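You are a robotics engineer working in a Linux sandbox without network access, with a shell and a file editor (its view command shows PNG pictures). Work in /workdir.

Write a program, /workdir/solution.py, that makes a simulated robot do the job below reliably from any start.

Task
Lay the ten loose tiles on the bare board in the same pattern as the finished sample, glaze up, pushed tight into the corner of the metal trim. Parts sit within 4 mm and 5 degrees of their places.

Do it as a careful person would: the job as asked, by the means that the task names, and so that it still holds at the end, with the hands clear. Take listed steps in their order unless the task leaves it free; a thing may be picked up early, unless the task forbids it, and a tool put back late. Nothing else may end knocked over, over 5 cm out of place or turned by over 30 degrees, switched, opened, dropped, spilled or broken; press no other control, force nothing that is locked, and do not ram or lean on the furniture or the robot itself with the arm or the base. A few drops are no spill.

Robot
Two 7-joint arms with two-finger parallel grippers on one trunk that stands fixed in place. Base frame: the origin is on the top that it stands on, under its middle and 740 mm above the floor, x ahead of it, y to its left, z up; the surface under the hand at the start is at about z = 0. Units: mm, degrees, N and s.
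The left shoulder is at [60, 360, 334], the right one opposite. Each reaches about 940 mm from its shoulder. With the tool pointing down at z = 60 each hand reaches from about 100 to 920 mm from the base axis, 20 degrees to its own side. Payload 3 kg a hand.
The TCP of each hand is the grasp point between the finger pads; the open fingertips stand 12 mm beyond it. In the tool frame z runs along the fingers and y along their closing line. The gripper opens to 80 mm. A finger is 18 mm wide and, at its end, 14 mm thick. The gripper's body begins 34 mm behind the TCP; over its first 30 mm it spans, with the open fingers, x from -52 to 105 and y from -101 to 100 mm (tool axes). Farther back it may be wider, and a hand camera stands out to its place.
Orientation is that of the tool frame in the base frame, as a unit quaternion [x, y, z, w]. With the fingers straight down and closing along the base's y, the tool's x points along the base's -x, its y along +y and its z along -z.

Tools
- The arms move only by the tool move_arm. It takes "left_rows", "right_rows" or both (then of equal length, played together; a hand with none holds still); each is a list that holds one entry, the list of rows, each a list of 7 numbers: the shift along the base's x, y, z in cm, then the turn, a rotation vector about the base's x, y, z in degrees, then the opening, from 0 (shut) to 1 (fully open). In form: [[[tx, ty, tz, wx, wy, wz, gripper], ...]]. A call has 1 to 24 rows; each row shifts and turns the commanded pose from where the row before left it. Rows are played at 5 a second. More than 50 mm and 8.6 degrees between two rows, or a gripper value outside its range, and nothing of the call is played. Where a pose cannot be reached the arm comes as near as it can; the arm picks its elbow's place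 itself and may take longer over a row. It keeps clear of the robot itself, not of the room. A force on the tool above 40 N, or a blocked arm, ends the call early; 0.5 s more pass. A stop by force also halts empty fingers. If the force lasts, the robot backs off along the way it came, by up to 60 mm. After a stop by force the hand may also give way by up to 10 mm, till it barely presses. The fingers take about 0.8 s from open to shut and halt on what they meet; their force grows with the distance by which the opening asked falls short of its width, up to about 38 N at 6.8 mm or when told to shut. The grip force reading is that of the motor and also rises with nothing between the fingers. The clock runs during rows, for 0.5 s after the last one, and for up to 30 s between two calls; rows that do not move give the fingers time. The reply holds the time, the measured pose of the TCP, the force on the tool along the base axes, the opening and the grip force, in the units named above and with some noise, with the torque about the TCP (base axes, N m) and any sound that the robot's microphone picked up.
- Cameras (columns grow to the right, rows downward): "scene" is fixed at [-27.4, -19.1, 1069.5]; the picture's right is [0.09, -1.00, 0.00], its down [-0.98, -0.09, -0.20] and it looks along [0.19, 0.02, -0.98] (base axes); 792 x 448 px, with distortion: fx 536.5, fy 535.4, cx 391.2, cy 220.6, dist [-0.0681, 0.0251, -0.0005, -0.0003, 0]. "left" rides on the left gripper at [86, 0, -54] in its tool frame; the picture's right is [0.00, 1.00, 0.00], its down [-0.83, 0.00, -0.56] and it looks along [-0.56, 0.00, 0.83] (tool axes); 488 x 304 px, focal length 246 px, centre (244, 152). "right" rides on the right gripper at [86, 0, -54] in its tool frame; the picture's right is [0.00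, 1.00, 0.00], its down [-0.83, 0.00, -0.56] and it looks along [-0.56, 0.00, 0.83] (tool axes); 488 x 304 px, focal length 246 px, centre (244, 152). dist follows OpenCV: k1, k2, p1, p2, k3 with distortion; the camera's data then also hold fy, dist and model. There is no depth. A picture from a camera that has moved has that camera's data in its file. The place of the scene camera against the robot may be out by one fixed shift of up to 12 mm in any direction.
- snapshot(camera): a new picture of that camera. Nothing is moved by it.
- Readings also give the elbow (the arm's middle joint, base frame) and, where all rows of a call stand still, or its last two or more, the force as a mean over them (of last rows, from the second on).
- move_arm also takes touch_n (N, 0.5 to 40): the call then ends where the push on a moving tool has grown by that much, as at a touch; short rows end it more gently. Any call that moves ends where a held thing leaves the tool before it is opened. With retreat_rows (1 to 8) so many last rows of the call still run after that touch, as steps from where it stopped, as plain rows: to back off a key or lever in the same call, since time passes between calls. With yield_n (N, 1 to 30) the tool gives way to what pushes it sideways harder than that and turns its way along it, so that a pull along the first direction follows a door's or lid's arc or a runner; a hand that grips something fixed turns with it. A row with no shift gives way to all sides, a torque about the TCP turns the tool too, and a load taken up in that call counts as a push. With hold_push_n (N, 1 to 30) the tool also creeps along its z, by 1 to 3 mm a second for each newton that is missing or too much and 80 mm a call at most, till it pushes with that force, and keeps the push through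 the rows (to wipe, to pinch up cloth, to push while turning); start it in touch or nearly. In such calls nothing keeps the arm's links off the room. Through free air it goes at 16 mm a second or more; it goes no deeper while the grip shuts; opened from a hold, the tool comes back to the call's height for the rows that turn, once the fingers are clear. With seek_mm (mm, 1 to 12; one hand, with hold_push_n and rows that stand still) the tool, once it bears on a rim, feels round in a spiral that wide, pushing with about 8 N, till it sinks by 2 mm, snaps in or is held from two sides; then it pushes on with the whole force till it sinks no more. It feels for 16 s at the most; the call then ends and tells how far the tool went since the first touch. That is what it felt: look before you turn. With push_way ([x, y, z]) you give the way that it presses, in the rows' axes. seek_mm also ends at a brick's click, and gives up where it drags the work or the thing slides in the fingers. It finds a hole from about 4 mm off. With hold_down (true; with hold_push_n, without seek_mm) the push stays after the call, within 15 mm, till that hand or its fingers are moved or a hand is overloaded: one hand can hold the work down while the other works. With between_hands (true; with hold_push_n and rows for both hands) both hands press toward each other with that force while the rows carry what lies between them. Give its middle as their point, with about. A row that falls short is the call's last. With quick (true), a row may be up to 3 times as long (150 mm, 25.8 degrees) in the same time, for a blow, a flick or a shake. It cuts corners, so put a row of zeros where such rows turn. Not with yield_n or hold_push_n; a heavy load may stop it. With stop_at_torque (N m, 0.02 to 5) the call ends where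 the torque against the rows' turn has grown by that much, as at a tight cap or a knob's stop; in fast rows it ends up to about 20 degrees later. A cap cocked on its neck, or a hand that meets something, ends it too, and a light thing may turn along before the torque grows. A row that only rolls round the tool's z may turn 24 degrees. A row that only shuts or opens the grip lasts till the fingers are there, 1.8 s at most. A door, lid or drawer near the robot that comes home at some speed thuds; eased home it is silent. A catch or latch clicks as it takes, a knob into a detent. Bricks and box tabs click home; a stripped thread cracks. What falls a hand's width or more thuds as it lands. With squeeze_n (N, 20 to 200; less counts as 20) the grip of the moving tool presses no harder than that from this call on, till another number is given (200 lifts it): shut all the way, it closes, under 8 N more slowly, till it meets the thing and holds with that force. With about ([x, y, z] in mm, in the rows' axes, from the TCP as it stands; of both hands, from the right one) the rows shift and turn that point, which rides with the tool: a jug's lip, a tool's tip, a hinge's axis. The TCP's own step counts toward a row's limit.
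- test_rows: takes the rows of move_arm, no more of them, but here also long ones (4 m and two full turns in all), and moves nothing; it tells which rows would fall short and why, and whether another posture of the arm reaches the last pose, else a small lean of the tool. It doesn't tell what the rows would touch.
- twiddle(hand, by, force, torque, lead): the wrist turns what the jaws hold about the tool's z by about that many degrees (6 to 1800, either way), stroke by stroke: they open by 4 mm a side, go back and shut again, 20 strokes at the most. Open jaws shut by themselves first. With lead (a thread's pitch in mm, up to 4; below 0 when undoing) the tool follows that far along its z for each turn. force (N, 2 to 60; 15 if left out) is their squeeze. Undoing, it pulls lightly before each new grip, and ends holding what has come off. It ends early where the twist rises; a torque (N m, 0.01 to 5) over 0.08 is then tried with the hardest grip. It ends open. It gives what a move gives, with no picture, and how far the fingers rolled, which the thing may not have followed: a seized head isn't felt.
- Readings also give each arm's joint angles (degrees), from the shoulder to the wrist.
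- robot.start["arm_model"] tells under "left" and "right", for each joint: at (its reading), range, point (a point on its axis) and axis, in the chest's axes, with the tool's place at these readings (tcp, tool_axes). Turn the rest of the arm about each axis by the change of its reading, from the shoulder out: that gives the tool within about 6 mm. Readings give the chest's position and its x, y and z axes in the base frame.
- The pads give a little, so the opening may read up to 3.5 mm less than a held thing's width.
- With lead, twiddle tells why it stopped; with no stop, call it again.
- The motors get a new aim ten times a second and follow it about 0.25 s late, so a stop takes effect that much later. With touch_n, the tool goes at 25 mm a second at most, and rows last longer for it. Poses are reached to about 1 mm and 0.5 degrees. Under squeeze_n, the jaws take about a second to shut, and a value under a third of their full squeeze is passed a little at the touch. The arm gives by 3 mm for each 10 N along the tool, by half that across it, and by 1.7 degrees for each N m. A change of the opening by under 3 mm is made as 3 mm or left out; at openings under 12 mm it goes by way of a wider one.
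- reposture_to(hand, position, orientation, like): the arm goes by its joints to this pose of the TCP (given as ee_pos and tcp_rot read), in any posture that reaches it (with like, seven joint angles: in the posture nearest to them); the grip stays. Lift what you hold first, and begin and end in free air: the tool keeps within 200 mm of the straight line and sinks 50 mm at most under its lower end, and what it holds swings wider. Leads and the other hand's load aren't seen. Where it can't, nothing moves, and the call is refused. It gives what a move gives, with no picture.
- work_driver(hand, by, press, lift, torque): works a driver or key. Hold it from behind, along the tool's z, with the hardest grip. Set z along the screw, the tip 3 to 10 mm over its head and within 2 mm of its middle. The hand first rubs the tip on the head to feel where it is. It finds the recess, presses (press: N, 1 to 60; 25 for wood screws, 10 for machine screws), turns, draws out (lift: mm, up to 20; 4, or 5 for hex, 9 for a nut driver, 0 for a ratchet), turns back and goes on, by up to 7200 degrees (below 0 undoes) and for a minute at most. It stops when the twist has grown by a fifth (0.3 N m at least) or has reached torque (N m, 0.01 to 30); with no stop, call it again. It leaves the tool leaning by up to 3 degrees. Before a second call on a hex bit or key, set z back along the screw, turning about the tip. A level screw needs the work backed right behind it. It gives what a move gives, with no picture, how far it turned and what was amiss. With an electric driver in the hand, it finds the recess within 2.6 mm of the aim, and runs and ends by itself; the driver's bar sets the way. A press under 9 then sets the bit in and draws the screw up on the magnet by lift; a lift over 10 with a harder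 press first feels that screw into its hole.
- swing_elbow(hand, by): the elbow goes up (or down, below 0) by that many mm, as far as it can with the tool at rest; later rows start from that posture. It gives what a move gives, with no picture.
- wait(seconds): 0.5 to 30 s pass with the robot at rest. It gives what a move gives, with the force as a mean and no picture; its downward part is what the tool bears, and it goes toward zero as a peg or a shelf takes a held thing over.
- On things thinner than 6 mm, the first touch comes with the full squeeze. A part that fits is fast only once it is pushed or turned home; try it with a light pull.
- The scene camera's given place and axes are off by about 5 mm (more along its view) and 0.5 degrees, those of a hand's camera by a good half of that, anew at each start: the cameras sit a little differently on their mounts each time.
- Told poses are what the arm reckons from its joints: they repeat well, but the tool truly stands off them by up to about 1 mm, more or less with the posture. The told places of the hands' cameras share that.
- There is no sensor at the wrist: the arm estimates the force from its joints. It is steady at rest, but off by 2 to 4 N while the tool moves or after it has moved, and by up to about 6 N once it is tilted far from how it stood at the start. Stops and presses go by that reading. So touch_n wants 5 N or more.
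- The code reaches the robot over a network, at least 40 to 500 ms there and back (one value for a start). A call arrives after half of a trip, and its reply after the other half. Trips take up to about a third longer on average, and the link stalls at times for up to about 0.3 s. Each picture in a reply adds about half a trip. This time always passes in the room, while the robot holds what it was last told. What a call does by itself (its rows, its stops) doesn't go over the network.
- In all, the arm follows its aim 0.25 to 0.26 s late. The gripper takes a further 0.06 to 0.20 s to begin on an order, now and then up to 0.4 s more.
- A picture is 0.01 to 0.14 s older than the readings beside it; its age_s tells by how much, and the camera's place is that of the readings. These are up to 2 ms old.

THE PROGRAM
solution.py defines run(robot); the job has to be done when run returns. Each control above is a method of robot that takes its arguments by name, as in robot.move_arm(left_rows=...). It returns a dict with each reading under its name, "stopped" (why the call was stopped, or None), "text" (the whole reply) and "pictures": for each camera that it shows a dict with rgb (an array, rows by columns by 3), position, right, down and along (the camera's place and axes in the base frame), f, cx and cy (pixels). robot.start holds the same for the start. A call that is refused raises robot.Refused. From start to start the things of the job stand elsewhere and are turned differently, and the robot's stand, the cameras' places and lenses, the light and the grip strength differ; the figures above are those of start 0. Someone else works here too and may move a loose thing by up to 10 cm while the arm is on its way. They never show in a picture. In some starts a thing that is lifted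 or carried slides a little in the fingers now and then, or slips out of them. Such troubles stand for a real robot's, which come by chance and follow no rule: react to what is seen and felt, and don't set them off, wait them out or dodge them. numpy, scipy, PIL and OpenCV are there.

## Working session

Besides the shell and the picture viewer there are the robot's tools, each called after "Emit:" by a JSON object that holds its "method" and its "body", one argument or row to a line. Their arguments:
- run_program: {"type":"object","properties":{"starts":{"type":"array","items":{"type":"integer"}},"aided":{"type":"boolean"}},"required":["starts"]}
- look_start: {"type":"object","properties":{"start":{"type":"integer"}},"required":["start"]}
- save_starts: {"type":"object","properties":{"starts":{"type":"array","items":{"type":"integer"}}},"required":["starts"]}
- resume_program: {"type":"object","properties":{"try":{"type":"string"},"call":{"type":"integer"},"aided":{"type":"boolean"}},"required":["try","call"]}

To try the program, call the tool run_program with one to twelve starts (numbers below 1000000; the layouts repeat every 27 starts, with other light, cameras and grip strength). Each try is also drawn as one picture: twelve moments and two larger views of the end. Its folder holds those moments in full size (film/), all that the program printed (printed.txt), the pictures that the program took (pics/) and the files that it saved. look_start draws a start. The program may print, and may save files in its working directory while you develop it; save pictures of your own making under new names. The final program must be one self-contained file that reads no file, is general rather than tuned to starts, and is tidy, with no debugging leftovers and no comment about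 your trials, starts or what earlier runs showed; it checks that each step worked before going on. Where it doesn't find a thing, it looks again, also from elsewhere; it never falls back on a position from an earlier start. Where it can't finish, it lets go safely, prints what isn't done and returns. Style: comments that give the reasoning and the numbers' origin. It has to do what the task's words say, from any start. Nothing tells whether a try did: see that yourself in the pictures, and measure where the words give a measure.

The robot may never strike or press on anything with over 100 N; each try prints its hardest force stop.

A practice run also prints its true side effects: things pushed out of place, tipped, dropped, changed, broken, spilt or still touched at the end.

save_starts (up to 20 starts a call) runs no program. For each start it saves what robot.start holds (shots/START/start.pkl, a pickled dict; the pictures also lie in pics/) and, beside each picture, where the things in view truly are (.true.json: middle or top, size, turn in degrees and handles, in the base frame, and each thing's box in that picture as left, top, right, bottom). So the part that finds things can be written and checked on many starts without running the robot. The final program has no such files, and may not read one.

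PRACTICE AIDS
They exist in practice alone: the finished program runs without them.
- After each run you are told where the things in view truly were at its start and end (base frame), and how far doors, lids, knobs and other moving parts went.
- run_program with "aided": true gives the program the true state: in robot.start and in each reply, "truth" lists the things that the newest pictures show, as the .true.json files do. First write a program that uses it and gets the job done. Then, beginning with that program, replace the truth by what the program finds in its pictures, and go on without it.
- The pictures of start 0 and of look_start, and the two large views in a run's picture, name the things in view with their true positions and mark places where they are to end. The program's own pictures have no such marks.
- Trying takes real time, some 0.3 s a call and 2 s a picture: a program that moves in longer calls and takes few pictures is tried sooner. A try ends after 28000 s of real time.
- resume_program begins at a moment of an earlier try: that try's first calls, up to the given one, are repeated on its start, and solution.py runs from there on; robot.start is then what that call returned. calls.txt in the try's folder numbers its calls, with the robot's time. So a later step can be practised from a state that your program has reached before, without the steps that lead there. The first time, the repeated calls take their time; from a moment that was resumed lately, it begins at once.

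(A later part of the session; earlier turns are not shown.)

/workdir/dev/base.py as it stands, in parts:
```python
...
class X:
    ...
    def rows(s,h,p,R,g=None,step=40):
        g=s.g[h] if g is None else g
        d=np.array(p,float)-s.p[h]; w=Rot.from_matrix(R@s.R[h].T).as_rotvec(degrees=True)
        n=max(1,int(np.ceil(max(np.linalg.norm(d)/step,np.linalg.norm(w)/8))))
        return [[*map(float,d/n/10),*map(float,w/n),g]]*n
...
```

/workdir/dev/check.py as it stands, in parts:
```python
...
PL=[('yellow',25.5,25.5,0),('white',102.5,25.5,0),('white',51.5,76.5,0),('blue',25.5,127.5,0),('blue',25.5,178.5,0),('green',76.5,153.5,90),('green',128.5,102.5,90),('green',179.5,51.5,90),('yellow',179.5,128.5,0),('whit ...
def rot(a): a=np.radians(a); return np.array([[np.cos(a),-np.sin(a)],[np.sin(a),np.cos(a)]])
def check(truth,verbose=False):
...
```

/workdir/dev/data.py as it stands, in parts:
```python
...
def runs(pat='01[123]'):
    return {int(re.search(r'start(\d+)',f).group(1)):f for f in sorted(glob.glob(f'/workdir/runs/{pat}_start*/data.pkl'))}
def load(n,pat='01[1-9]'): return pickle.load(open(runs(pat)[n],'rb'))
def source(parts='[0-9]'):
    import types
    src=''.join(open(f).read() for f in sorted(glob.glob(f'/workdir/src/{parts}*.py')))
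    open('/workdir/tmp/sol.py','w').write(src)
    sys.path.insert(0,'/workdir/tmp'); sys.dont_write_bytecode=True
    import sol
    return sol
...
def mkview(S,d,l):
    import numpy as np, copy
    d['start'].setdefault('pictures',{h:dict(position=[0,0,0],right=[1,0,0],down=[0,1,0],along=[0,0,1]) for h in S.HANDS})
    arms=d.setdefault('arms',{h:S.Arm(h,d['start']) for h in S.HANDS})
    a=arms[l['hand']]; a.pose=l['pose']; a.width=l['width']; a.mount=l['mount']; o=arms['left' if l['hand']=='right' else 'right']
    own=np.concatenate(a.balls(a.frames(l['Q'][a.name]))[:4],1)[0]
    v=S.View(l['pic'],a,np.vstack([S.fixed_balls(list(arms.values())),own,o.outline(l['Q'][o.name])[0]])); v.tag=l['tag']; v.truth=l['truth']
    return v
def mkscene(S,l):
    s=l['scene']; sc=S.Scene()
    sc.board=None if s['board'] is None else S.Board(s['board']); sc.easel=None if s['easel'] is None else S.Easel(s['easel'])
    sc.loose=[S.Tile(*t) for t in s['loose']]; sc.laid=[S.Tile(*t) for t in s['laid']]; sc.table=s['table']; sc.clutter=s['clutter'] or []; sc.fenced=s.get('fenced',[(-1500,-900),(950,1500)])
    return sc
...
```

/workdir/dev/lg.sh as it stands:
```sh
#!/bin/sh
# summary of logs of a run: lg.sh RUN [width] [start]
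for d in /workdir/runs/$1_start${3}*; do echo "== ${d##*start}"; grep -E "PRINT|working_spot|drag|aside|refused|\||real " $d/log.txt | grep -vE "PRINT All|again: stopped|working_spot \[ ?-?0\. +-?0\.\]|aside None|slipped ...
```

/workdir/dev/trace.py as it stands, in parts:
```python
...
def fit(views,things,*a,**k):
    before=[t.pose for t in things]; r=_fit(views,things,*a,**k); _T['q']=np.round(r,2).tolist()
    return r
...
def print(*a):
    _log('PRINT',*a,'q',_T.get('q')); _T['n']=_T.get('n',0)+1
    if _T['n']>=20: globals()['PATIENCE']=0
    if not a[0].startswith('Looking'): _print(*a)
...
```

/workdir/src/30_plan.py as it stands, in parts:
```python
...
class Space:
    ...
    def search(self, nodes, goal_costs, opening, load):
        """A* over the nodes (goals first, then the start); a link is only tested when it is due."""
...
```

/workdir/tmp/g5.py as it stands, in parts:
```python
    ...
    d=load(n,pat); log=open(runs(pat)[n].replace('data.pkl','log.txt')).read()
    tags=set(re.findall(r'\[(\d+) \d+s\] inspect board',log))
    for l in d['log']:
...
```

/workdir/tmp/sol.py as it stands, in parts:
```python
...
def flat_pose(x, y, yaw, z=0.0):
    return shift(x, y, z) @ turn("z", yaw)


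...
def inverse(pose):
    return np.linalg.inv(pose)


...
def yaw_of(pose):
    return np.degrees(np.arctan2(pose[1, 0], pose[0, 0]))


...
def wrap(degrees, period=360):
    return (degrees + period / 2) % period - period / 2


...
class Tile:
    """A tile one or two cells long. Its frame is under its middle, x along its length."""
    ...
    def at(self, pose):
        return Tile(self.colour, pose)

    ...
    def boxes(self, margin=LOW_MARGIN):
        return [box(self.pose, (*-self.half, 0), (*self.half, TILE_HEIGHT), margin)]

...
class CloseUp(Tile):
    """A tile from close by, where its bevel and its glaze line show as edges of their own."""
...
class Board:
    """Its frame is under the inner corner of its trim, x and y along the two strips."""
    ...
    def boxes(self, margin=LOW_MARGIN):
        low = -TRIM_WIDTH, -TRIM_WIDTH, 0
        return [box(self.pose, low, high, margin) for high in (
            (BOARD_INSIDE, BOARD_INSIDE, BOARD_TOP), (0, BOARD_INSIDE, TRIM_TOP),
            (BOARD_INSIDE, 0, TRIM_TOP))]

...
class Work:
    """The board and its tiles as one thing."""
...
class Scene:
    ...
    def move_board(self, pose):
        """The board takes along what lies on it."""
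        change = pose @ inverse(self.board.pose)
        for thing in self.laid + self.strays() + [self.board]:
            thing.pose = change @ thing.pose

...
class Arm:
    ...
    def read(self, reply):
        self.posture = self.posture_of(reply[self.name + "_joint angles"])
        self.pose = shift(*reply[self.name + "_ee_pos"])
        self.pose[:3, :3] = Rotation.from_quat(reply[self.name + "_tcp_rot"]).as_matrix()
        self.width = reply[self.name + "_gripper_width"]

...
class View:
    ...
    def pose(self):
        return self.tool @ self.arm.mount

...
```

```bash
cd /workdir && cat tmp/v.py; cat > tmp/c2.py <<'E'
import sys,pickle,numpy as np
sys.path.insert(0,'dev')
from check import *
for n in sys.argv[2:]:
    d=pickle.load(open(f'runs/{sys.argv[1]}_start{n}/data.pkl','rb')); last=None
    for l in d['log']:
        t=l['truth'] or []
        b=next((x for x in t if 'board' in x['name']),None)
        on=[x for x in t if x['name'].endswith('tile') and x['centre'][2]>15]
        if not b or len(on)<9: continue
        yaw=b['yaw']-90; rows=[]
        for c,x,y,a in PL:
            ps=[rot(-yaw)@(np.array(t['centre'][:2])-b['centre'][:2])+105-(x,y) for t in on if t['name'].startswith(c)]
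            rows.append(min(ps,key=lambda q:np.hypot(*q)))
        s=f"{b['centre'][:2]} {b['yaw']} x {np.round(rows)[:,0].astype(int)} y {np.round(rows)[:,1].astype(int)}"
        if s!=last: print(n,l['tag'],s)
        last=s
E
python3 tmp/c2.py 023 194 212
```

```text
import sys; sys.path.insert(0,'dev')
from data import *
S=source()
run,n=sys.argv[1],int(sys.argv[2]); tags=sys.argv[3].split(','); d=load(n,run); ims=[]
for l in d['log']:
    if l['tag'] in tags or any('-' in t and int(t.split('-')[0])<=int(l['tag'])<=int(t.split('-')[1]) for t in tags):
        v=mkview(S,d,l); sc=mkscene(S,l)
        im=draw(S,v,sc.low_things() if len(sys.argv)<5 else [],sc if sc.easel else None,scale=2)
        S.cv2.putText(im,l['tag']+l['hand'][0],(5,30),0,1,(0,255,255),2); ims.append(im)
cols=1 if len(ims)<2 else 2 if len(ims)<5 else 3 if len(ims)<13 else 4
sheet(ims,cols,scale=min(1,1.5/cols))
194 483 [284.0, 180.0] -89.0 x [  -1   -1    0    0    1    0   -1    0   21 -102] y [   0    0    0    1    1    0   -1   -1    4 -103]
194 488 [284.0, 180.0] -89.0 x [  -1   -1    0    0    1    0   -1    0   22 -102] y [   0    0    0    1    1    0   -1   -1    4 -103]
194 503 [284.0, 180.0] -89.0 x [  -1   -1    0    0    1    0   -1    0    0 -102] y [   0    0    0    1    1    0   -1   -1    4 -103]
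194 510 [284.0, 180.0] -89.0 x [  -1   -1    0    0    1    0   -1    0    0 -102] y [   0    0    0    0    1    0   -1   -1   -1 -103]
194 524 [284.0, 180.0] -89.0 x [-1 -1  0  0  1  0 -1  0  0  6] y [ 0  0  0  0  1  0 -1 -1 -1 22]
194 531 [284.0, 180.0] -89.0 x [-1 -1  0  0  1  0 -1  0  0  7] y [ 0  0  0  0  1  0 -1 -1 -1 21]
194 546 [284.0, 180.0] -89.0 x [-1 -1  0  0  1  0 -1  0  0  7] y [ 0  0  0  0  1  0 -1 -1 -1 -1]
194 553 [284.0, 180.0] -89.0 x [-1 -1  0  0  1  0 -1  0  0  1] y [ 0  0  0  0  1  0 -1 -1 -1 -1]
194 565 [283.0, 224.0] -89.0 x [-1 -1 -1  0  0  0 -1 -1 -1  0] y [2 1 1 2 2 1 0 0 0 1]
194 576 [283.0, 273.0] -90.0 x [0 0 0 0 0 0 0 0 0 0] y [2 2 2 2 2 2 2 2 2 2]
194 587 [283.0, 323.0] -90.0 x [-1 -1  0  0  0  0  0  0  0  0] y [3 2 2 4 4 2 2 3 4 4]
194 596 [283.0, 346.0] -90.0 x [ 0 -1  0  0  0  0  0  0  0  0] y [4 2 4 4 4 4 2 4 4 4]
194 608 [283.0, 375.0] -90.0 x [-1 -1  0  0  1  0  0  0  0  0] y [5 2 4 6 6 4 2 4 4 4]
194 631 [283.0, 375.0] -90.0 x [-1 -1  0  0  1  0  0  0  0  0] y [5 2 4 4 4 4 2 4 4 4]
212 539 [284.0, 183.0] -89.0 x [  -1   -1   -1    0    0    0   -1   -1    5 -103] y [   1    0    0    1    1    0    0    0   40 -103]
212 544 [284.0, 183.0] -89.0 x [  -1   -1   -1    0    0    0   -1   -1    5 -103] y [   1    0    0    1    1    0    0    0   39 -103]
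212 560 [284.0, 183.0] -89.0 x [  -1   -1   -1    0    0    0   -1   -1    5 -103] y [   1    0    0    1    1    0    0   -1   -1 -103]
212 567 [284.0, 183.0] -89.0 x [  -1   -1   -1    0    0    0   -1   -1   -1 -103] y [   1    0    0    1    1    0    0   -1   -1 -103]
212 582 [284.0, 183.0] -89.0 x [-1 -1 -1  0  0  0 -1 -1 -1  5] y [ 1  0  0  1  1  0  0 -1 -1 21]
212 587 [284.0, 183.0] -89.0 x [-1 -1 -1  0  0  0 -1 -1 -1  5] y [ 1  0  0  1  1  0  0 -1 -1 22]
212 604 [284.0, 183.0] -89.0 x [-1 -1 -1  0  0  0 -1 -1 -1  5] y [ 1  0  0  1  1  0  0 -1 -1  0]
212 611 [284.0, 183.0] -89.0 x [-1 -1 -1  0  0 -1 -1 -1 -1  0] y [ 1  0  0  1  1  0  0 -1 -1  0]
212 623 [284.0, 229.0] -90.0 x [0 0 0 0 0 0 0 0 0 0] y [1 0 0 0 0 0 0 1 2 2]
212 634 [284.0, 274.0] -90.0 x [-1 -1  0  0  0  0  0  0  0  0] y [2 0 2 2 2 2 0 1 2 2]
212 645 [284.0, 322.0] -90.0 x [-1 -1  0  0  0  0  0  0  0  0] y [3 2 2 4 4 2 2 3 4 4]
212 654 [284.0, 346.0] -90.0 x [-1 -1  0  0  0  0  0  0  0  0] y [4 2 4 4 6 4 2 4 4 4]
212 664 [284.0, 373.0] -90.0 x [-1 -1  0  0  1  0  0  0  0  0] y [4 2 4 6 6 4 2 3 4 4]
212 673 [284.0, 376.0] -90.0 x [-1 -1  0  0  1  0  0  0  0  0] y [5 2 4 6 6 4 2 4 4 4]
212 698 [284.0, 376.0] -90.0 x [-1 -1  0  0  1  0  0  0  0  0] y [4 2 4 4 4 4 2 4 4 4]
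212 713 [284.0, 376.0] -90.0 x [-1 -1  0  0  1  0  0  0  0  0] y [4 2 4 4 4 4 2 1 2 2]
```

```bash
cd /workdir && python3 tmp/v.py 023 194 610-640 && cat > tmp/c3.py <<'E'
import sys; sys.path.insert(0,'dev')
from data import *
import numpy as np, check
S=source()
np.set_printoptions(precision=1,suppress=True,linewidth=200,floatmode='fixed',sign=' ')
places=[S.Tile(c,S.flat_pose(x,y,a,S.BOARD_TOP)) for c,x,y,a in check.PL]
out=[]
for run in ('020','023'):
  for n in runs(run):
    d=load(n,run); L=d['log'][-3:]
    views=[mkview(S,d,l) for l in L]; sc=mkscene(S,L[0])
    if len(sc.laid)<10: continue
    t=L[-1]['truth']; b=next(x for x in t if 'board' in x['name']); on=[x for x in t if x['name'].endswith('tile')]
    T=np.array([min([check.rot(90-b['yaw'])@(np.array(t['centre'][:2])-b['centre'][:2])+105-(x,y) for t in on if t['name'].startswith(c)],key=lambda q:np.hypot(*q)) for c,x,y,a in check.PL])
    out.append((run,n,d['start'],L,T))
pickle.dump(out,open('tmp/finals.pkl','wb')); print(len(out))
E
python3 tmp/c3.py
```

```text
24
```

View /workdir/tmp/o.png

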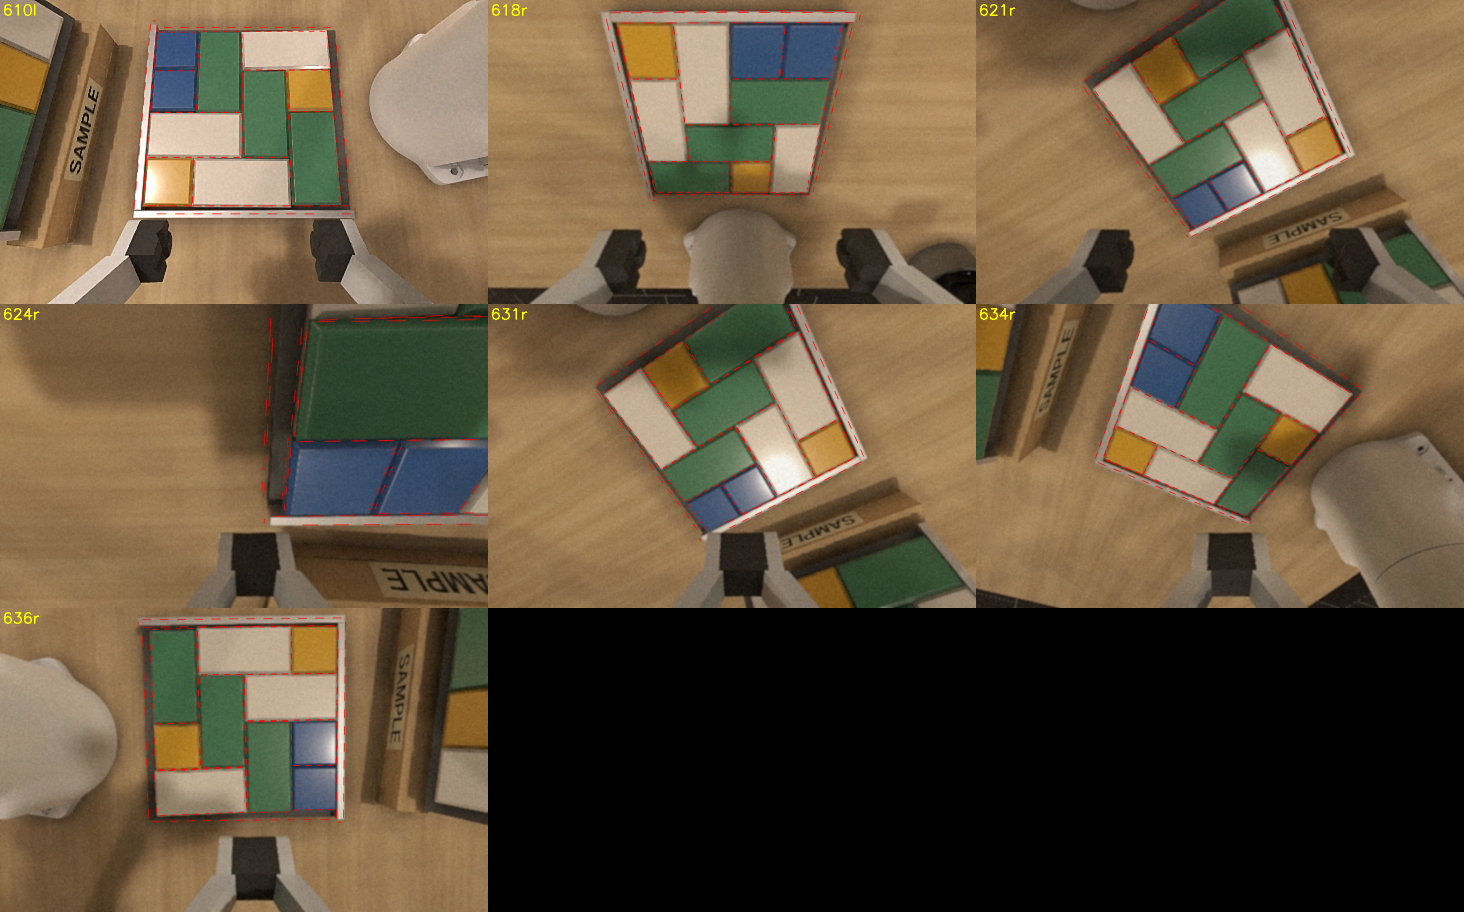

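```bash
cd /workdir && cat > tmp/c4.py <<'E'
import sys; sys.path.insert(0,'dev')
from data import *
import numpy as np, check
S=source()
np.set_printoptions(precision=1,suppress=True,linewidth=200,floatmode='fixed',sign=' ')
places=[S.Tile(c,S.flat_pose(x,y,a,S.BOARD_TOP)) for c,x,y,a in check.PL]
E=[];TW=[];Q=[]
for run,n,start,L,T in pickle.load(open('tmp/finals.pkl','rb')):
    d=dict(start=start); views=[mkview(S,d,l) for l in L]; sc=mkscene(S,L[0])
    sc.laid=[p.at(sc.board.pose@p.pose) for p in places]
    solids=sc.solids([sc.board]); 
    if len(sys.argv)>1: solids=solids+[t.boxes(float(sys.argv[1]))[0] for t in sc.laid]
    q=S.fit(views,[sc.board],lambda:solids,(12,4))[0]
    M=[];qs=[];tw=[]
    for tile,place in zip(sc.laid,places):
        solids=sc.solids([tile])+sc.board.boxes(3)[1:]+[o.boxes(3)[0] for o in sc.laid if o is not tile]
        c=S.CloseUp(tile); qs.append(S.fit(views,[c],lambda:solids,(6,5))[0])
        P=S.inverse(sc.board.pose)@c.pose
        M.append((P-place.pose)[:2,3]); tw.append(S.wrap(S.yaw_of(P)-S.yaw_of(place.pose),90))
    M=np.array(M); E.append(M-T); TW.append(tw); Q.append(qs)
    print(run,n,'q %.2f %.2f'%(q,min(qs)),'true',T.mean(0),T.max(0),'meas',M.mean(0),M.max(0),'tw %.1f'%np.abs(tw).max())
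E=np.array(E); print(E.mean(0).T,E.std(0).T,np.std(TW,0),np.min(Q,0)*10,sep='\n')
E
python3 tmp/c4.py
```

```text
020 162 q 0.99 0.77 true [-0.5 -0.4] [-0.5  0.5] meas [-0.2 -0.1] [ 0.1  1.8] tw 0.4
020 190 q 0.93 0.80 true [-0.2  0.1] [ 0.3  0.8] meas [-0.3  0.1] [ 0.3  0.6] tw 0.4
020 191 q 0.99 0.85 true [-0.4  0.1] [ 0.1  0.7] meas [-0.2 -0.4] [ 0.5  0.5] tw 0.5
020 192 q 1.00 0.83 true [-0.2 -0.2] [ 0.4  0.3] meas [-0.2  0.1] [ 0.6  1.1] tw 0.4
020 193 q 1.00 0.85 true [-0.5 -0.5] [-0.5 -0.5] meas [-0.6  0.1] [ 0.3  1.1] tw 0.6
020 194 q 0.45 0.22 true [ 0.1 -0.0] [ 0.5  0.5] meas [ -0.1 -12.1] [ 1.2 -2.1] tw 3.8
020 195 q 0.99 0.82 true [-0.2 -0.4] [ 1.2  0.5] meas [ 0.0  0.3] [ 0.7  1.0] tw 0.2
020 196 q 0.97 0.85 true [ 0.3 -0.2] [ 0.5  0.5] meas [ 0.1 -0.5] [ 1.2  0.5] tw 0.3
020 197 q 1.00 0.86 true [-0.6  1.1] [ 0.4  2.2] meas [ 0.0  1.5] [ 0.6  2.2] tw 0.5
020 198 q 1.00 0.77 true [ 0.2 -0.2] [ 0.8  0.2] meas [-0.1  0.1] [ 0.6  1.5] tw 0.5
020 199 q 0.97 0.89 true [-0.3  1.5] [ 0.4  2.5] meas [ 0.4  1.6] [ 0.9  3.3] tw 0.6
020 200 q 0.99 0.77 true [-0.1 -0.0] [ 0.5  1.5] meas [-0.1  0.3] [ 0.4  1.7] tw 0.7
023 194 q 1.00 0.73 true [-0.1  3.9] [ 0.5  4.5] meas [ 0.2  3.4] [ 0.9  4.8] tw 1.5
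023 201 q 1.00 0.81 true [-0.3 -0.0] [ 0.9  0.6] meas [-0.3 -0.1] [ 0.3  1.2] tw 0.3
023 202 q 0.98 0.86 true [ 0.3  2.6] [ 1.3  3.7] meas [ 0.3  2.6] [ 1.1  3.6] tw 0.6
023 203 q 1.00 0.90 true [ 0.3 -0.2] [ 1.3  0.9] meas [-0.1  0.2] [ 0.4  1.1] tw 0.5
023 204 q 1.00 0.77 true [ 0.2 -0.5] [ 1.0  0.3] meas [ 0.1  0.3] [ 0.9  1.9] tw 0.4
023 205 q 0.96 0.85 true [-0.5 -0.2] [ 0.5  0.7] meas [-0.0  0.2] [ 0.4  1.4] tw 0.7
023 206 q 0.99 0.88 true [-0.5 -0.6] [-0.0  0.2] meas [ 0.3  0.1] [ 0.7  0.8] tw 0.2
023 207 q 1.00 0.84 true [-0.8  0.2] [-0.3  0.9] meas [-0.2 -0.1] [ 0.5  1.4] tw 0.2
023 208 q 0.97 0.81 true [-0.2 -0.2] [ 0.7  0.7] meas [-0.5 -0.5] [ 0.3  0.4] tw 0.5
023 210 q 0.93 0.90 true [-0.8 -0.4] [ 0.5  0.5] meas [-0.2 -0.2] [ 0.3  0.7] tw 0.3
023 212 q 0.98 0.85 true [-0.2  2.9] [ 0.5  4.5] meas [ 0.3  2.7] [ 1.3  4.1] tw 0.6
023 213 q 1.00 0.76 true [ 0.0 -0.2] [ 0.6  0.4] meas [ 0.0 -0.1] [ 1.4  0.7] tw 0.3
[[-0.0 -0.0  0.2 -0.3 -0.4 -0.0  0.2  0.5  0.7  0.5]
 [-0.4 -0.3 -0.3 -0.1 -0.5 -0.4 -0.3 -1.1 -0.2 -0.2]]
[[ 0.6  0.6  0.5  0.6  0.8  0.6  0.4  0.5  0.4  0.7]
 [ 0.9  1.0  1.5  1.5  5.0  4.3  4.0  2.2  1.4  4.2]]
[ 0.2  0.8  0.2  0.2  0.4  0.2  0.2  0.3  0.6  0.4]
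[ 7.4  4.2  7.0  7.0  3.3  3.5  4.7  7.9  5.7  2.2]
```

```bash
cd /workdir && cat > tmp/c5.py <<'E'
import sys; sys.path.insert(0,'dev')
from data import *
import numpy as np, check, re
S=source()
np.set_printoptions(precision=2,suppress=True,linewidth=200,floatmode='fixed',sign=' ')
places=[S.Tile(c,S.flat_pose(x,y,a,S.BOARD_TOP)) for c,x,y,a in check.PL]
# single inspection views while laying: board alone against board with tiles
R=[];QB=[];QT=[]
for run in sys.argv[1:]:
  for n,f in runs(run).items():
    d=load(n,run); tags=set(re.findall(r'\[(\d+) \d+s\] inspect',open(f.replace('data.pkl','log.txt')).read()))
    for l in d['log']:
        if l['tag'] not in tags: continue
        v=[mkview(S,d,l)]; sc=mkscene(S,l)
        work=S.Work(sc.board,sc.laid); sol=sc.solids([sc.board]+sc.laid); S.fit(v,[work],lambda:sol,(12,4))
        b=S.Board(sc.board.pose); sol=sc.solids([sc.board]); q=S.fit(v,[b],lambda:sol,(12,4))[0]; QB.append(q)
        D=S.inverse(work.pose@S.BOARD_MIDDLE)@b.pose@S.BOARD_MIDDLE
        if 0<len(sc.laid)<10: R.append([*D[:2,3],S.yaw_of(D)])
        if len(sc.laid)==10:
            sc.move_board(b.pose); qs=[]
            for tile in sc.laid:
                sol=sc.solids([tile])+sc.board.boxes(3)[1:]+[o.boxes(3)[0] for o in sc.laid if o is not tile]
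                qs.append(S.fit(v,[S.CloseUp(tile)],lambda:sol,(6,5))[0])
            QT.append(min(qs))
R=np.array(R); print(len(R),R.mean(0),R.std(0),np.abs(R).max(0)); print(np.sort(QB)[:6]); print(len(QT),np.sort(QT)[:10])
E
(python3 tmp/c5.py 023 > tmp/a.txt &  sleep 3; python3 tmp/c5.py 020 > tmp/b.txt; wait); cat tmp/a.txt tmp/b.txt
```

```text
115 [ 0.13  0.11  0.04] [ 0.13  0.15  0.08] [ 0.57  0.54  0.26]
[ 0.85  0.85  0.87  0.87  0.90  0.90]
48 [ 0.50  0.50  0.54  0.55  0.61  0.62  0.65  0.66  0.67  0.67]
114 [ 0.20  0.14  0.04] [ 0.16  0.14  0.08] [ 0.95  0.45  0.22]
[ 0.87  0.91  0.97  0.97  0.98  0.98]
20 [ 0.53  0.61  0.62  0.64  0.65  0.65  0.72  0.75  0.75  0.75]
```

```bash
cd /workdir && python3 tmp/v.py 023 205 241-263 && python3 - <<'E'
import pickle
d=pickle.load(open('/workdir/runs/023_start205/data.pkl','rb'))
for l in d['log']:
    if 225<int(l['tag'])<275: print(l['tag'],[(t['name'][:5],t['centre'],t['yaw'],t['tilt']) for t in l['truth'] if 'board' in t['name'] or 'blue' in t['name'] and t['centre'][2]>10])
E
```

```text
227 [('bare ', [306.0, 591.0, 12.0], -95.0, 0), ('blue ', [378.0, 542.0, 19.0], -4.0, 0)]
234 [('bare ', [306.0, 591.0, 12.0], -95.0, 0), ('blue ', [380.0, 563.0, 19.0], -5.0, 0)]
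241 [('bare ', [306.0, 591.0, 12.0], -95.0, 0), ('blue ', [384.0, 562.0, 19.0], -5.0, 0)]
243 [('bare ', [306.0, 591.0, 12.0], -95.0, 0), ('blue ', [384.0, 562.0, 19.0], -5.0, 0)]
245 [('bare ', [306.0, 591.0, 12.0], -95.0, 0), ('blue ', [384.0, 562.0, 19.0], -5.0, 0)]
247 [('bare ', [306.0, 591.0, 12.0], -95.0, 0), ('blue ', [384.0, 562.0, 19.0], -5.0, 0)]
249 [('bare ', [306.0, 591.0, 12.0], -95.0, 0), ('blue ', [384.0, 562.0, 19.0], -5.0, 0)]
257 [('bare ', [306.0, 591.0, 12.0], -95.0, 0), ('blue ', [384.0, 562.0, 19.0], -5.0, 0)]
259 [('bare ', [306.0, 591.0, 12.0], -95.0, 0), ('blue ', [384.0, 562.0, 19.0], -5.0, 0)]
261 [('bare ', [306.0, 591.0, 12.0], -95.0, 0), ('blue ', [384.0, 562.0, 19.0], -5.0, 0)]
263 [('bare ', [306.0, 591.0, 12.0], -95.0, 0), ('blue ', [384.0, 562.0, 19.0], -5.0, 0)]
267 [('bare ', [306.0, 591.0, 12.0], -95.0, 0), ('blue ', [384.0, 562.0, 19.0], -5.0, 0)]
273 [('bare ', [306.0, 591.0, 12.0], -95.0, 0), ('blue ', [384.0, 562.0, 19.0], -5.0, 0), ('blue ', [357.0, 508.0, 51.0], -95.0, 0)]
```

View /workdir/tmp/o.png

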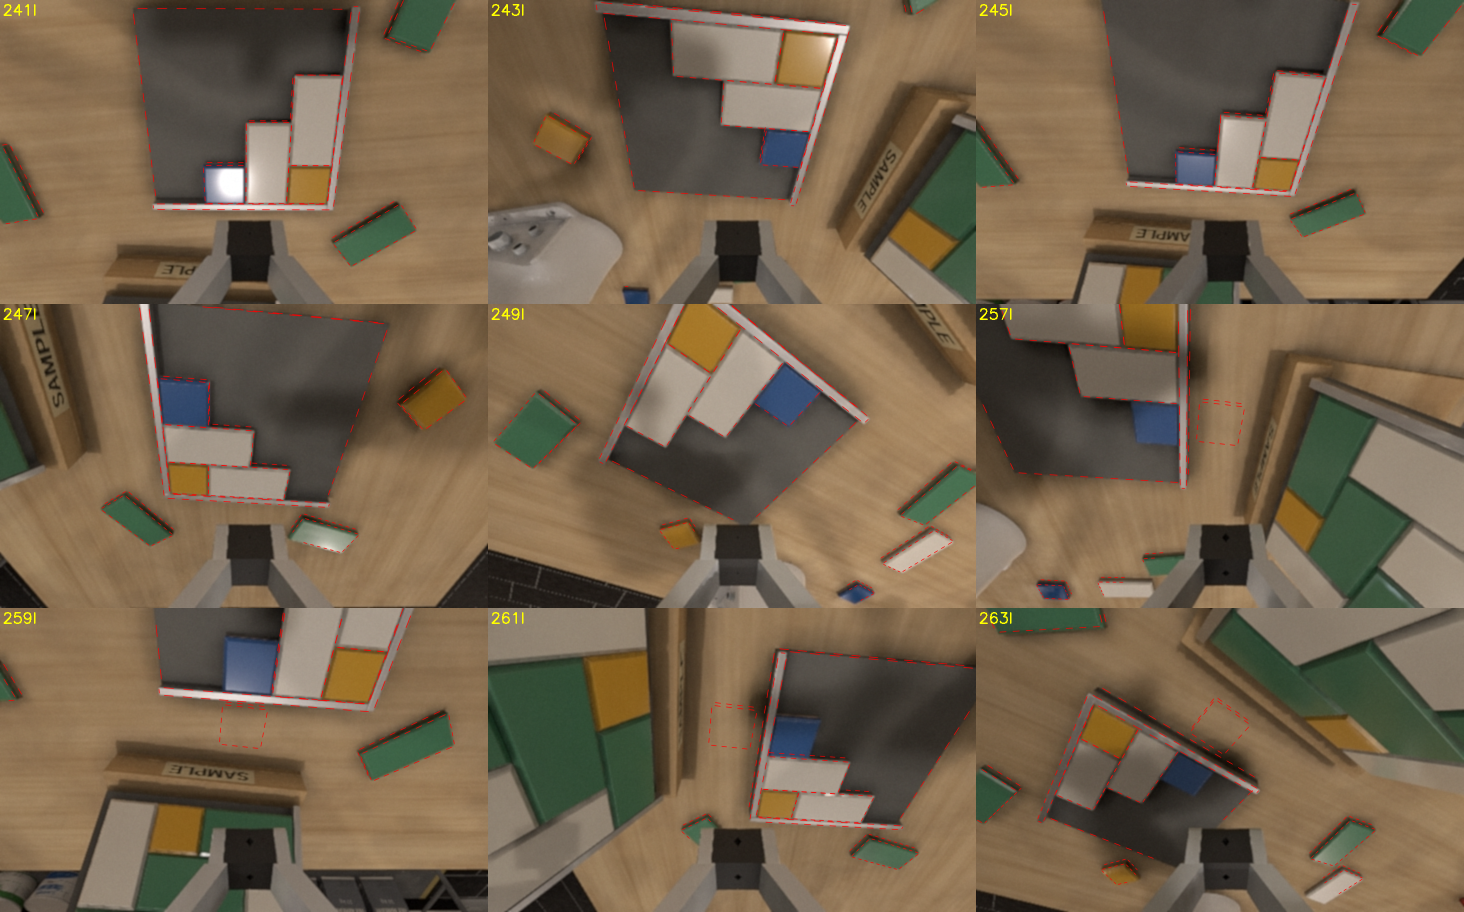

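```bash
cd /workdir && python3 tmp/v.py 023 206 83-109 && python3 - <<'E'
import pickle
for n,a,b in ((206,70,125),(205,70,120)):
  d=pickle.load(open(f'/workdir/runs/023_start{n}/data.pkl','rb')); last=None
  for l in d['log']:
    s=[(t['centre'],t['yaw'],t['tilt']) for t in l['truth'] if 'board' in t['name']]
    if a<int(l['tag'])<b and s!=last: print(l['tag'],s,l['width']); last=s
E
sed -n '83,100p' runs/023_start206/calls.txt | tr '\n' ';'; echo; grep -h -B3 -A1 "stroke.* F \[.*\]" runs/023_start*/log.txt | grep stroke | awk '{print}' | python3 -c "
import sys,re,numpy as np
R=[]
for l in sys.stdin:
    m=re.search(r'stroke \w\[(.*?)\].*F \[(.*?)\]',l); p=np.array(m[1].split(),float); F=np.array(m[2].split(),float)
    if np.hypot(*F[:2])>5.5: R.append((p[2],p[4],round(np.hypot(*F[:2]),1),F[2]))
for r in sorted(R,key=lambda r:-r[2])[:14]: print(*r,end=' | ')
print(len(R))"
```

```text
72 [([275.0, 455.0, 12.0], -85.0, 0)] 79.8
81 [([271.0, 504.0, 12.0], -85.0, 0)] 79.8
92 [([267.0, 556.0, 12.0], -85.0, 0)] 79.8
101 [([265.0, 567.0, 12.0], -86.0, 0)] 79.8
116 [([263.0, 583.0, 12.0], -86.0, 0)] 79.8
77 [([300.0, 513.0, 12.0], -95.0, 0)] 80.0
86 [([303.0, 552.0, 12.0], -95.0, 0)] 80.0
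95 [([304.0, 570.0, 12.0], -95.0, 0)] 80.0
110 [([306.0, 591.0, 12.0], -95.0, 0)] 80.0
83 167.9 s snapshot;84 168.1 s test_rows;85 170.8 s move_arm;86 170.9 s test_rows;87 176.3 s move_arm;88 176.4 s test_rows;89 178.3 s move_arm;90 179.7 s move_arm;91 183.8 s reposture_to;92 183.9 s snapshot;93 186.7 s reposture_to;94 186.8 s snapshot;95 187.0 s test_rows;96 189.7 s move_arm;97 189.8 s test_rows;98 192.6 s move_arm;99 193.6 s move_arm;100 195.0 s reposture_to;
74.3 8.0 13.6 -1.2 | 74.4 8.0 13.1 -0.6 | 61.3 8.0 12.8 -2.1 | 74.5 8.0 12.2 0.2 | 61.3 8.0 11.9 -0.3 | 74.4 8.0 11.9 0.4 | 61.3 8.0 11.9 -1.2 | 61.6 8.0 11.3 -1.0 | 74.4 8.0 11.2 -0.3 | 61.6 8.0 11.0 0.1 | 74.5 8.0 10.4 0.9 | 73.2 8.0 10.0 -2.5 | 71.7 0.0 9.9 -0.4 | 61.5 8.0 9.6 -2.2 | 97
```

View /workdir/tmp/o.png

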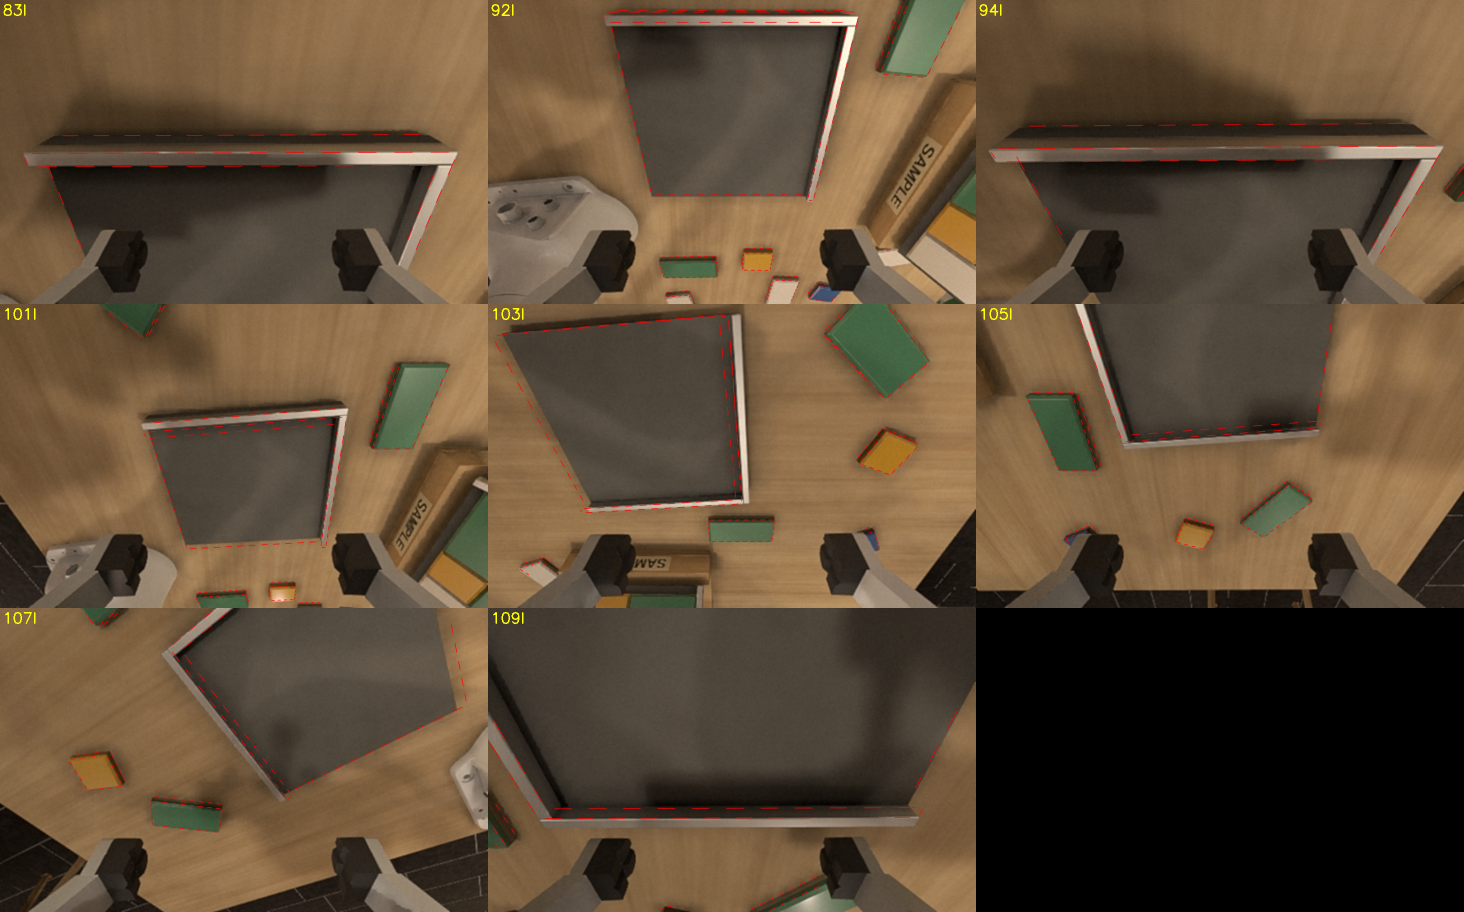

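```bash
cd /workdir && cat tmp/k4.py; cat dev/ed.py; grep -l "take_stock" runs/0{19,20,21,22,23}*/log.txt | wc -l; grep -h -c "take_stock" runs/0{19,20,21,22,23}*/log.txt | paste -sd+ | bc; sh dev/lg.sh 0?? 140 135
```

```text
import sys; sys.path.insert(0,'tmp')
from k1 import *
class B: pass
def report(sc,T):
    out=[]
    for t in sc.loose+sc.laid:
        c=S.apply(t.pose,(0,0,6)); m=min((x for x in T if x['name'].startswith(t.colour)),key=lambda x:S.length(c-x['centre']))
        if S.length(c-m['centre'])>3.5 or abs(S.tilt_of(t.pose)-m['tilt'])>2.5: out.append(f"BAD {t.colour} {c.round()} {S.tilt_of(t.pose):.0f} vs {m['centre']} {m['tilt']}")
        elif m['tilt']>2: out.append(f'tilted ok {c.round()} {S.tilt_of(t.pose):.0f}')
    return out
if __name__=='__main__':
  for name,d,L in episodes(sys.argv[1].split(',')):
    if len(sys.argv)>2 and name not in sys.argv[2:]: continue
    if name.startswith('019.162') and name!='019.162.285': continue
    views=[mkview(S,d,l) for l in L[:4]]; sc=mkscene(S,L[0]); sc.places=places; b=B(); b.scene=sc; E=S.Eyes(b); t=time.time(); laid=len(sc.laid); m=sc.missing()
    ok=E.check_board(views)
    if ok: E.check_tiles(views)
    print(name,ok,m,'->',sc.missing(),laid-len(sc.laid),report(sc,truth_tiles(L[3:4] or L[-1:])),round(time.time()-t),flush=True)
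def sub(f,a,b,n=1):
    import glob
    f=glob.glob('/workdir/src/'+f+'*.py')[0] if f[0].isdigit() else '/workdir/'+f
    s=open(f).read(); assert s.count(a)>=1,(f,a); assert n==0 or s.count(a)==1,('many',f,a); open(f,'w').write(s.replace(a,b))
24
== 135
[56] working_spot ([array([ 282.7, -121.4, -180. ])], np.float64(0.7)) 
[261] a move was refused: it found no way there; nothing moved.
[284] a move was refused: it found no way there; nothing moved.
[346] a move was refused: it found no way there; nothing moved.
[369] a move was refused: it found no way there; nothing moved.
[427] the green has slid in the fingers.
[451] the green has slid in the fingers.
[475] the green has slid in the fingers.
[503] a move was refused: it found no way there; nothing moved.
[512] PRINT Not done: 7 tiles are laid.
[512] real 509 cpu 70
== 135
[56] working_spot ([array([ 283. , -121.7, -180. ])], np.float64(0.7)) 
[329] refused right [ 60.4 19.2 19.7 -129.9 -11.7 147.8 -27.4] [ 76.9 21.3 -32.8 -145.1 -145.1 200.1 -77.4]
[329] a move was refused: it found no way there; nothing moved.
[352] refused right [ 78.5 16.1 1. -122.7 -0.3 138.8 -79.2] [ 28.4 21.3 32.8 -145.1 145.1 200.1 -177.4]
[352] a move was refused: it found no way there; nothing moved.
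[412] the board isn't where it was.
[546] a laid tile had come loose.
[567] a laid tile had come loose.
[588] a laid tile had come loose.
[615] a laid tile had come loose.
[648] a laid tile had come loose.
[651] PRINT Not done: 10 tiles are laid.
[651] real 733 cpu 65
== 135grep: runs/021*/log.txt: No such file or directory
grep: runs/022*/log.txt: No such file or directory
grep: runs/021*/log.txt: No such file or directory
grep: runs/022*/log.txt: No such file or directory
bash: bc: command not found
```

```bash
cd /workdir && cat tmp/k1.py; cat > tmp/c6.py <<'E'
import sys,glob,pickle,numpy as np
# things that moved between two pictures in which the hand could not have touched them (only reposture calls between)
for f in sorted(glob.glob('runs/01[4-9]_*/data.pkl')+glob.glob('runs/02*/data.pkl')):
    d=pickle.load(open(f,'rb')); calls=[l.split()[-1] for l in open(f.replace('data.pkl','calls.txt')) if l[0].isdigit()]
    name=f.split('/')[1].replace('_start','.')
    L=[l for l in d['log'] if l['tag'].isdigit() and l['truth']]
    known=[]; 
    for a,b in zip(L,L[1:]):
        if calls[int(a['tag']):int(b['tag'])].count('move_arm')>1: continue
        for t in b['truth']:
            same=[u for u in a['truth'] if u['name']==t['name']]
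            if any(np.linalg.norm(np.subtract(u['centre'],t['centre']))<4 for l in L if int(l['tag'])<=int(a['tag']) for u in l['truth'] if u['name']==t['name']): continue
            if t['centre'][2]>22 and 'sample' not in t['name'] or int(a['tag'])<45 or 45<a['width']<55 or 45<b['width']<55: continue
            if not any(k in t['name'] for k in ('tile','board')): continue
            print(name,b['tag'],t['name'][:12],t['centre'],'hand',b['pose'][:3,3].round(),round(b['width']),'laid',len(b['scene']['laid']))
E
python3 tmp/c6.py 2>&1 | tail -50
```

```text
# episodes of take_stock: views + scene
import sys; sys.path.insert(0,'dev')
from data import *
import numpy as np, re, time
S=source()
np.set_printoptions(precision=2,suppress=True,linewidth=200)
PL=[('yellow',25.5,25.5,0),('white',102.5,25.5,0),('white',51.5,76.5,0),('blue',25.5,127.5,0),('blue',25.5,178.5,0),('green',76.5,153.5,90),('green',128.5,102.5,90),('green',179.5,51.5,90),('yellow',179.5,128.5,0),('white',153.5,179.5,0)]
places=[S.Tile(c,S.flat_pose(x,y,a,S.BOARD_TOP)) for c,x,y,a in PL]
def episodes(pats):
    for pat in pats:
        for n,f in runs(pat).items():
            log=open(f.replace('data.pkl','log.txt')).read().split('\n')
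            d=None
            for i,line in enumerate(log):
                if ' take_stock ' in line:
                    b=int(re.match(r'\[(\d+)',line).group(1)); a=max([0]+[int(m.group(1)) for l in log[:i] if (m:=re.match(r'\[(\d+)',l)) and ('PRINT' in l or 'lower' in l or 'get_to' in l)])
                    if d is None:
                        d=load(n,pat)
                        for l in d['log'][:24]: mkview(S,d,l)
                    L=[l for l in d['log'] if a<int(l['tag'])<=b]
                    L=[l for l in L if l['pose'][2,3]>150]
                    if L: yield f'{pat}.{n}.{b}',d,L
def truth_tiles(L):
    T={}
    for l in L:
        for t in l['truth'] or []:
            if 'tile' in t['name'] and t['centre'][2]<45: T[t['name']+str(np.round(t['centre'][:2],-1))]=t
    return list(T.values())
if __name__=='__main__':
    for name,d,L in episodes(sys.argv[1:]): print(name,len(L),len(truth_tiles(L)),end=' | ')
    print(L[0]['truth'][:3])
014.147 92 yellow squar [573.0, -383.0, 6.0] hand [ 486. -374.   58.] 70 laid 0
015.138 403 blue square  [355.0, -218.0, 19.0] hand [ 302. -137.  219.] 0 laid 4
015.147 65 yellow squar [302.0, 305.0, 6.0] hand [294. 245.  59.] 70 laid 0
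015.147 346 blue square  [367.0, -184.0, 19.0] hand [ 289. -119.  226.] 0 laid 4
017.147 114 white oblong [405.0, 45.0, 6.0] hand [352.  68.  59.] 70 laid 1
019.147 407 green oblong [220.0, -48.0, 19.0] hand [ 290. -120.  226.] 0 laid 7
019.147 513 yellow squar [216.0, -124.0, 19.0] hand [ 290. -120.  226.] 0 laid 8
019.147 553 white oblong [238.0, -177.0, 19.0] hand [ 305. -108.  226.] 0 laid 9
020.162 538 tile sample [531.0, -76.0, 127.0] hand [ 437. -157.  213.] 59 laid 6
020.190 511 tile sample [580.0, 207.0, 127.0] hand [504. 434. 197.] 59 laid 9
020.192 539 yellow squar [211.0, -144.0, 19.0] hand [ 304. -134.  220.] 0 laid 8
020.192 599 white oblong [227.0, -199.0, 19.0] hand [ 287. -148.  220.] 0 laid 9
020.196 453 yellow squar [246.0, 67.0, 19.0] hand [205.  31. 218.] 80 laid 10
020.196 453 white oblong [298.0, 42.0, 19.0] hand [205.  31. 218.] 80 laid 10
020.196 453 white oblong [246.0, -10.0, 19.0] hand [205.  31. 218.] 80 laid 10
020.196 453 blue square  [400.0, 67.0, 19.0] hand [205.  31. 218.] 80 laid 10
020.196 453 blue square  [349.0, 67.0, 19.0] hand [205.  31. 218.] 80 laid 10
020.196 453 green oblong [323.0, -35.0, 19.0] hand [205.  31. 218.] 80 laid 10
020.196 453 green oblong [272.0, -87.0, 19.0] hand [205.  31. 218.] 80 laid 10
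020.196 453 green oblong [374.0, 16.0, 19.0] hand [205.  31. 218.] 80 laid 10
020.196 453 yellow squar [349.0, -87.0, 19.0] hand [205.  31. 218.] 80 laid 10
020.196 453 white oblong [400.0, -61.0, 19.0] hand [205.  31. 218.] 80 laid 10
020.197 133 white oblong [399.0, 369.0, 6.0] hand [340. 301.  58.] 70 laid 1
020.199 152 bare backer  [298.0, 318.0, 12.0] hand [291. 532. 197.] 80 laid 0
020.199 186 bare backer  [304.0, 233.0, 12.0] hand [296. 280. 214.] 80 laid 0
020.199 203 bare backer  [306.0, 191.0, 12.0] hand [321. 350. 220.] 80 laid 0
020.199 333 blue square  [387.0, 175.0, 19.0] hand [307. 204. 224.] 0 laid 3
020.199 368 blue square  [391.0, 122.0, 19.0] hand [325. 192. 217.] 0 laid 4
020.199 415 green oblong [338.0, 145.0, 19.0] hand [308. 204. 224.] 0 laid 5
020.199 454 green oblong [283.0, 193.0, 19.0] hand [308. 204. 224.] 0 laid 6
020.199 492 green oblong [229.0, 239.0, 19.0] hand [308. 205. 224.] 0 laid 7
020.199 534 yellow squar [234.0, 163.0, 19.0] hand [320. 191. 224.] 0 laid 8
020.200 65 white oblong [477.0, -137.0, 6.0] hand [ 410. -152.   58.] 70 laid 0
023.202 96 blue square  [432.0, 425.0, 6.0] hand [421. 491.  59.] 70 laid 0
023.204 136 white oblong [355.0, -329.0, 6.0] hand [ 354. -402.   60.] 70 laid 2
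023.208 96 white oblong [385.0, -282.0, 6.0] hand [280.  -4.  72.] 80 laid 0
023.210 186 white oblong [366.0, 118.0, 6.0] hand [447. 168.  58.] 70 laid 1
023.212 123 green oblong [189.0, 143.0, 6.0] hand [225. 190.  58.] 70 laid 0
```

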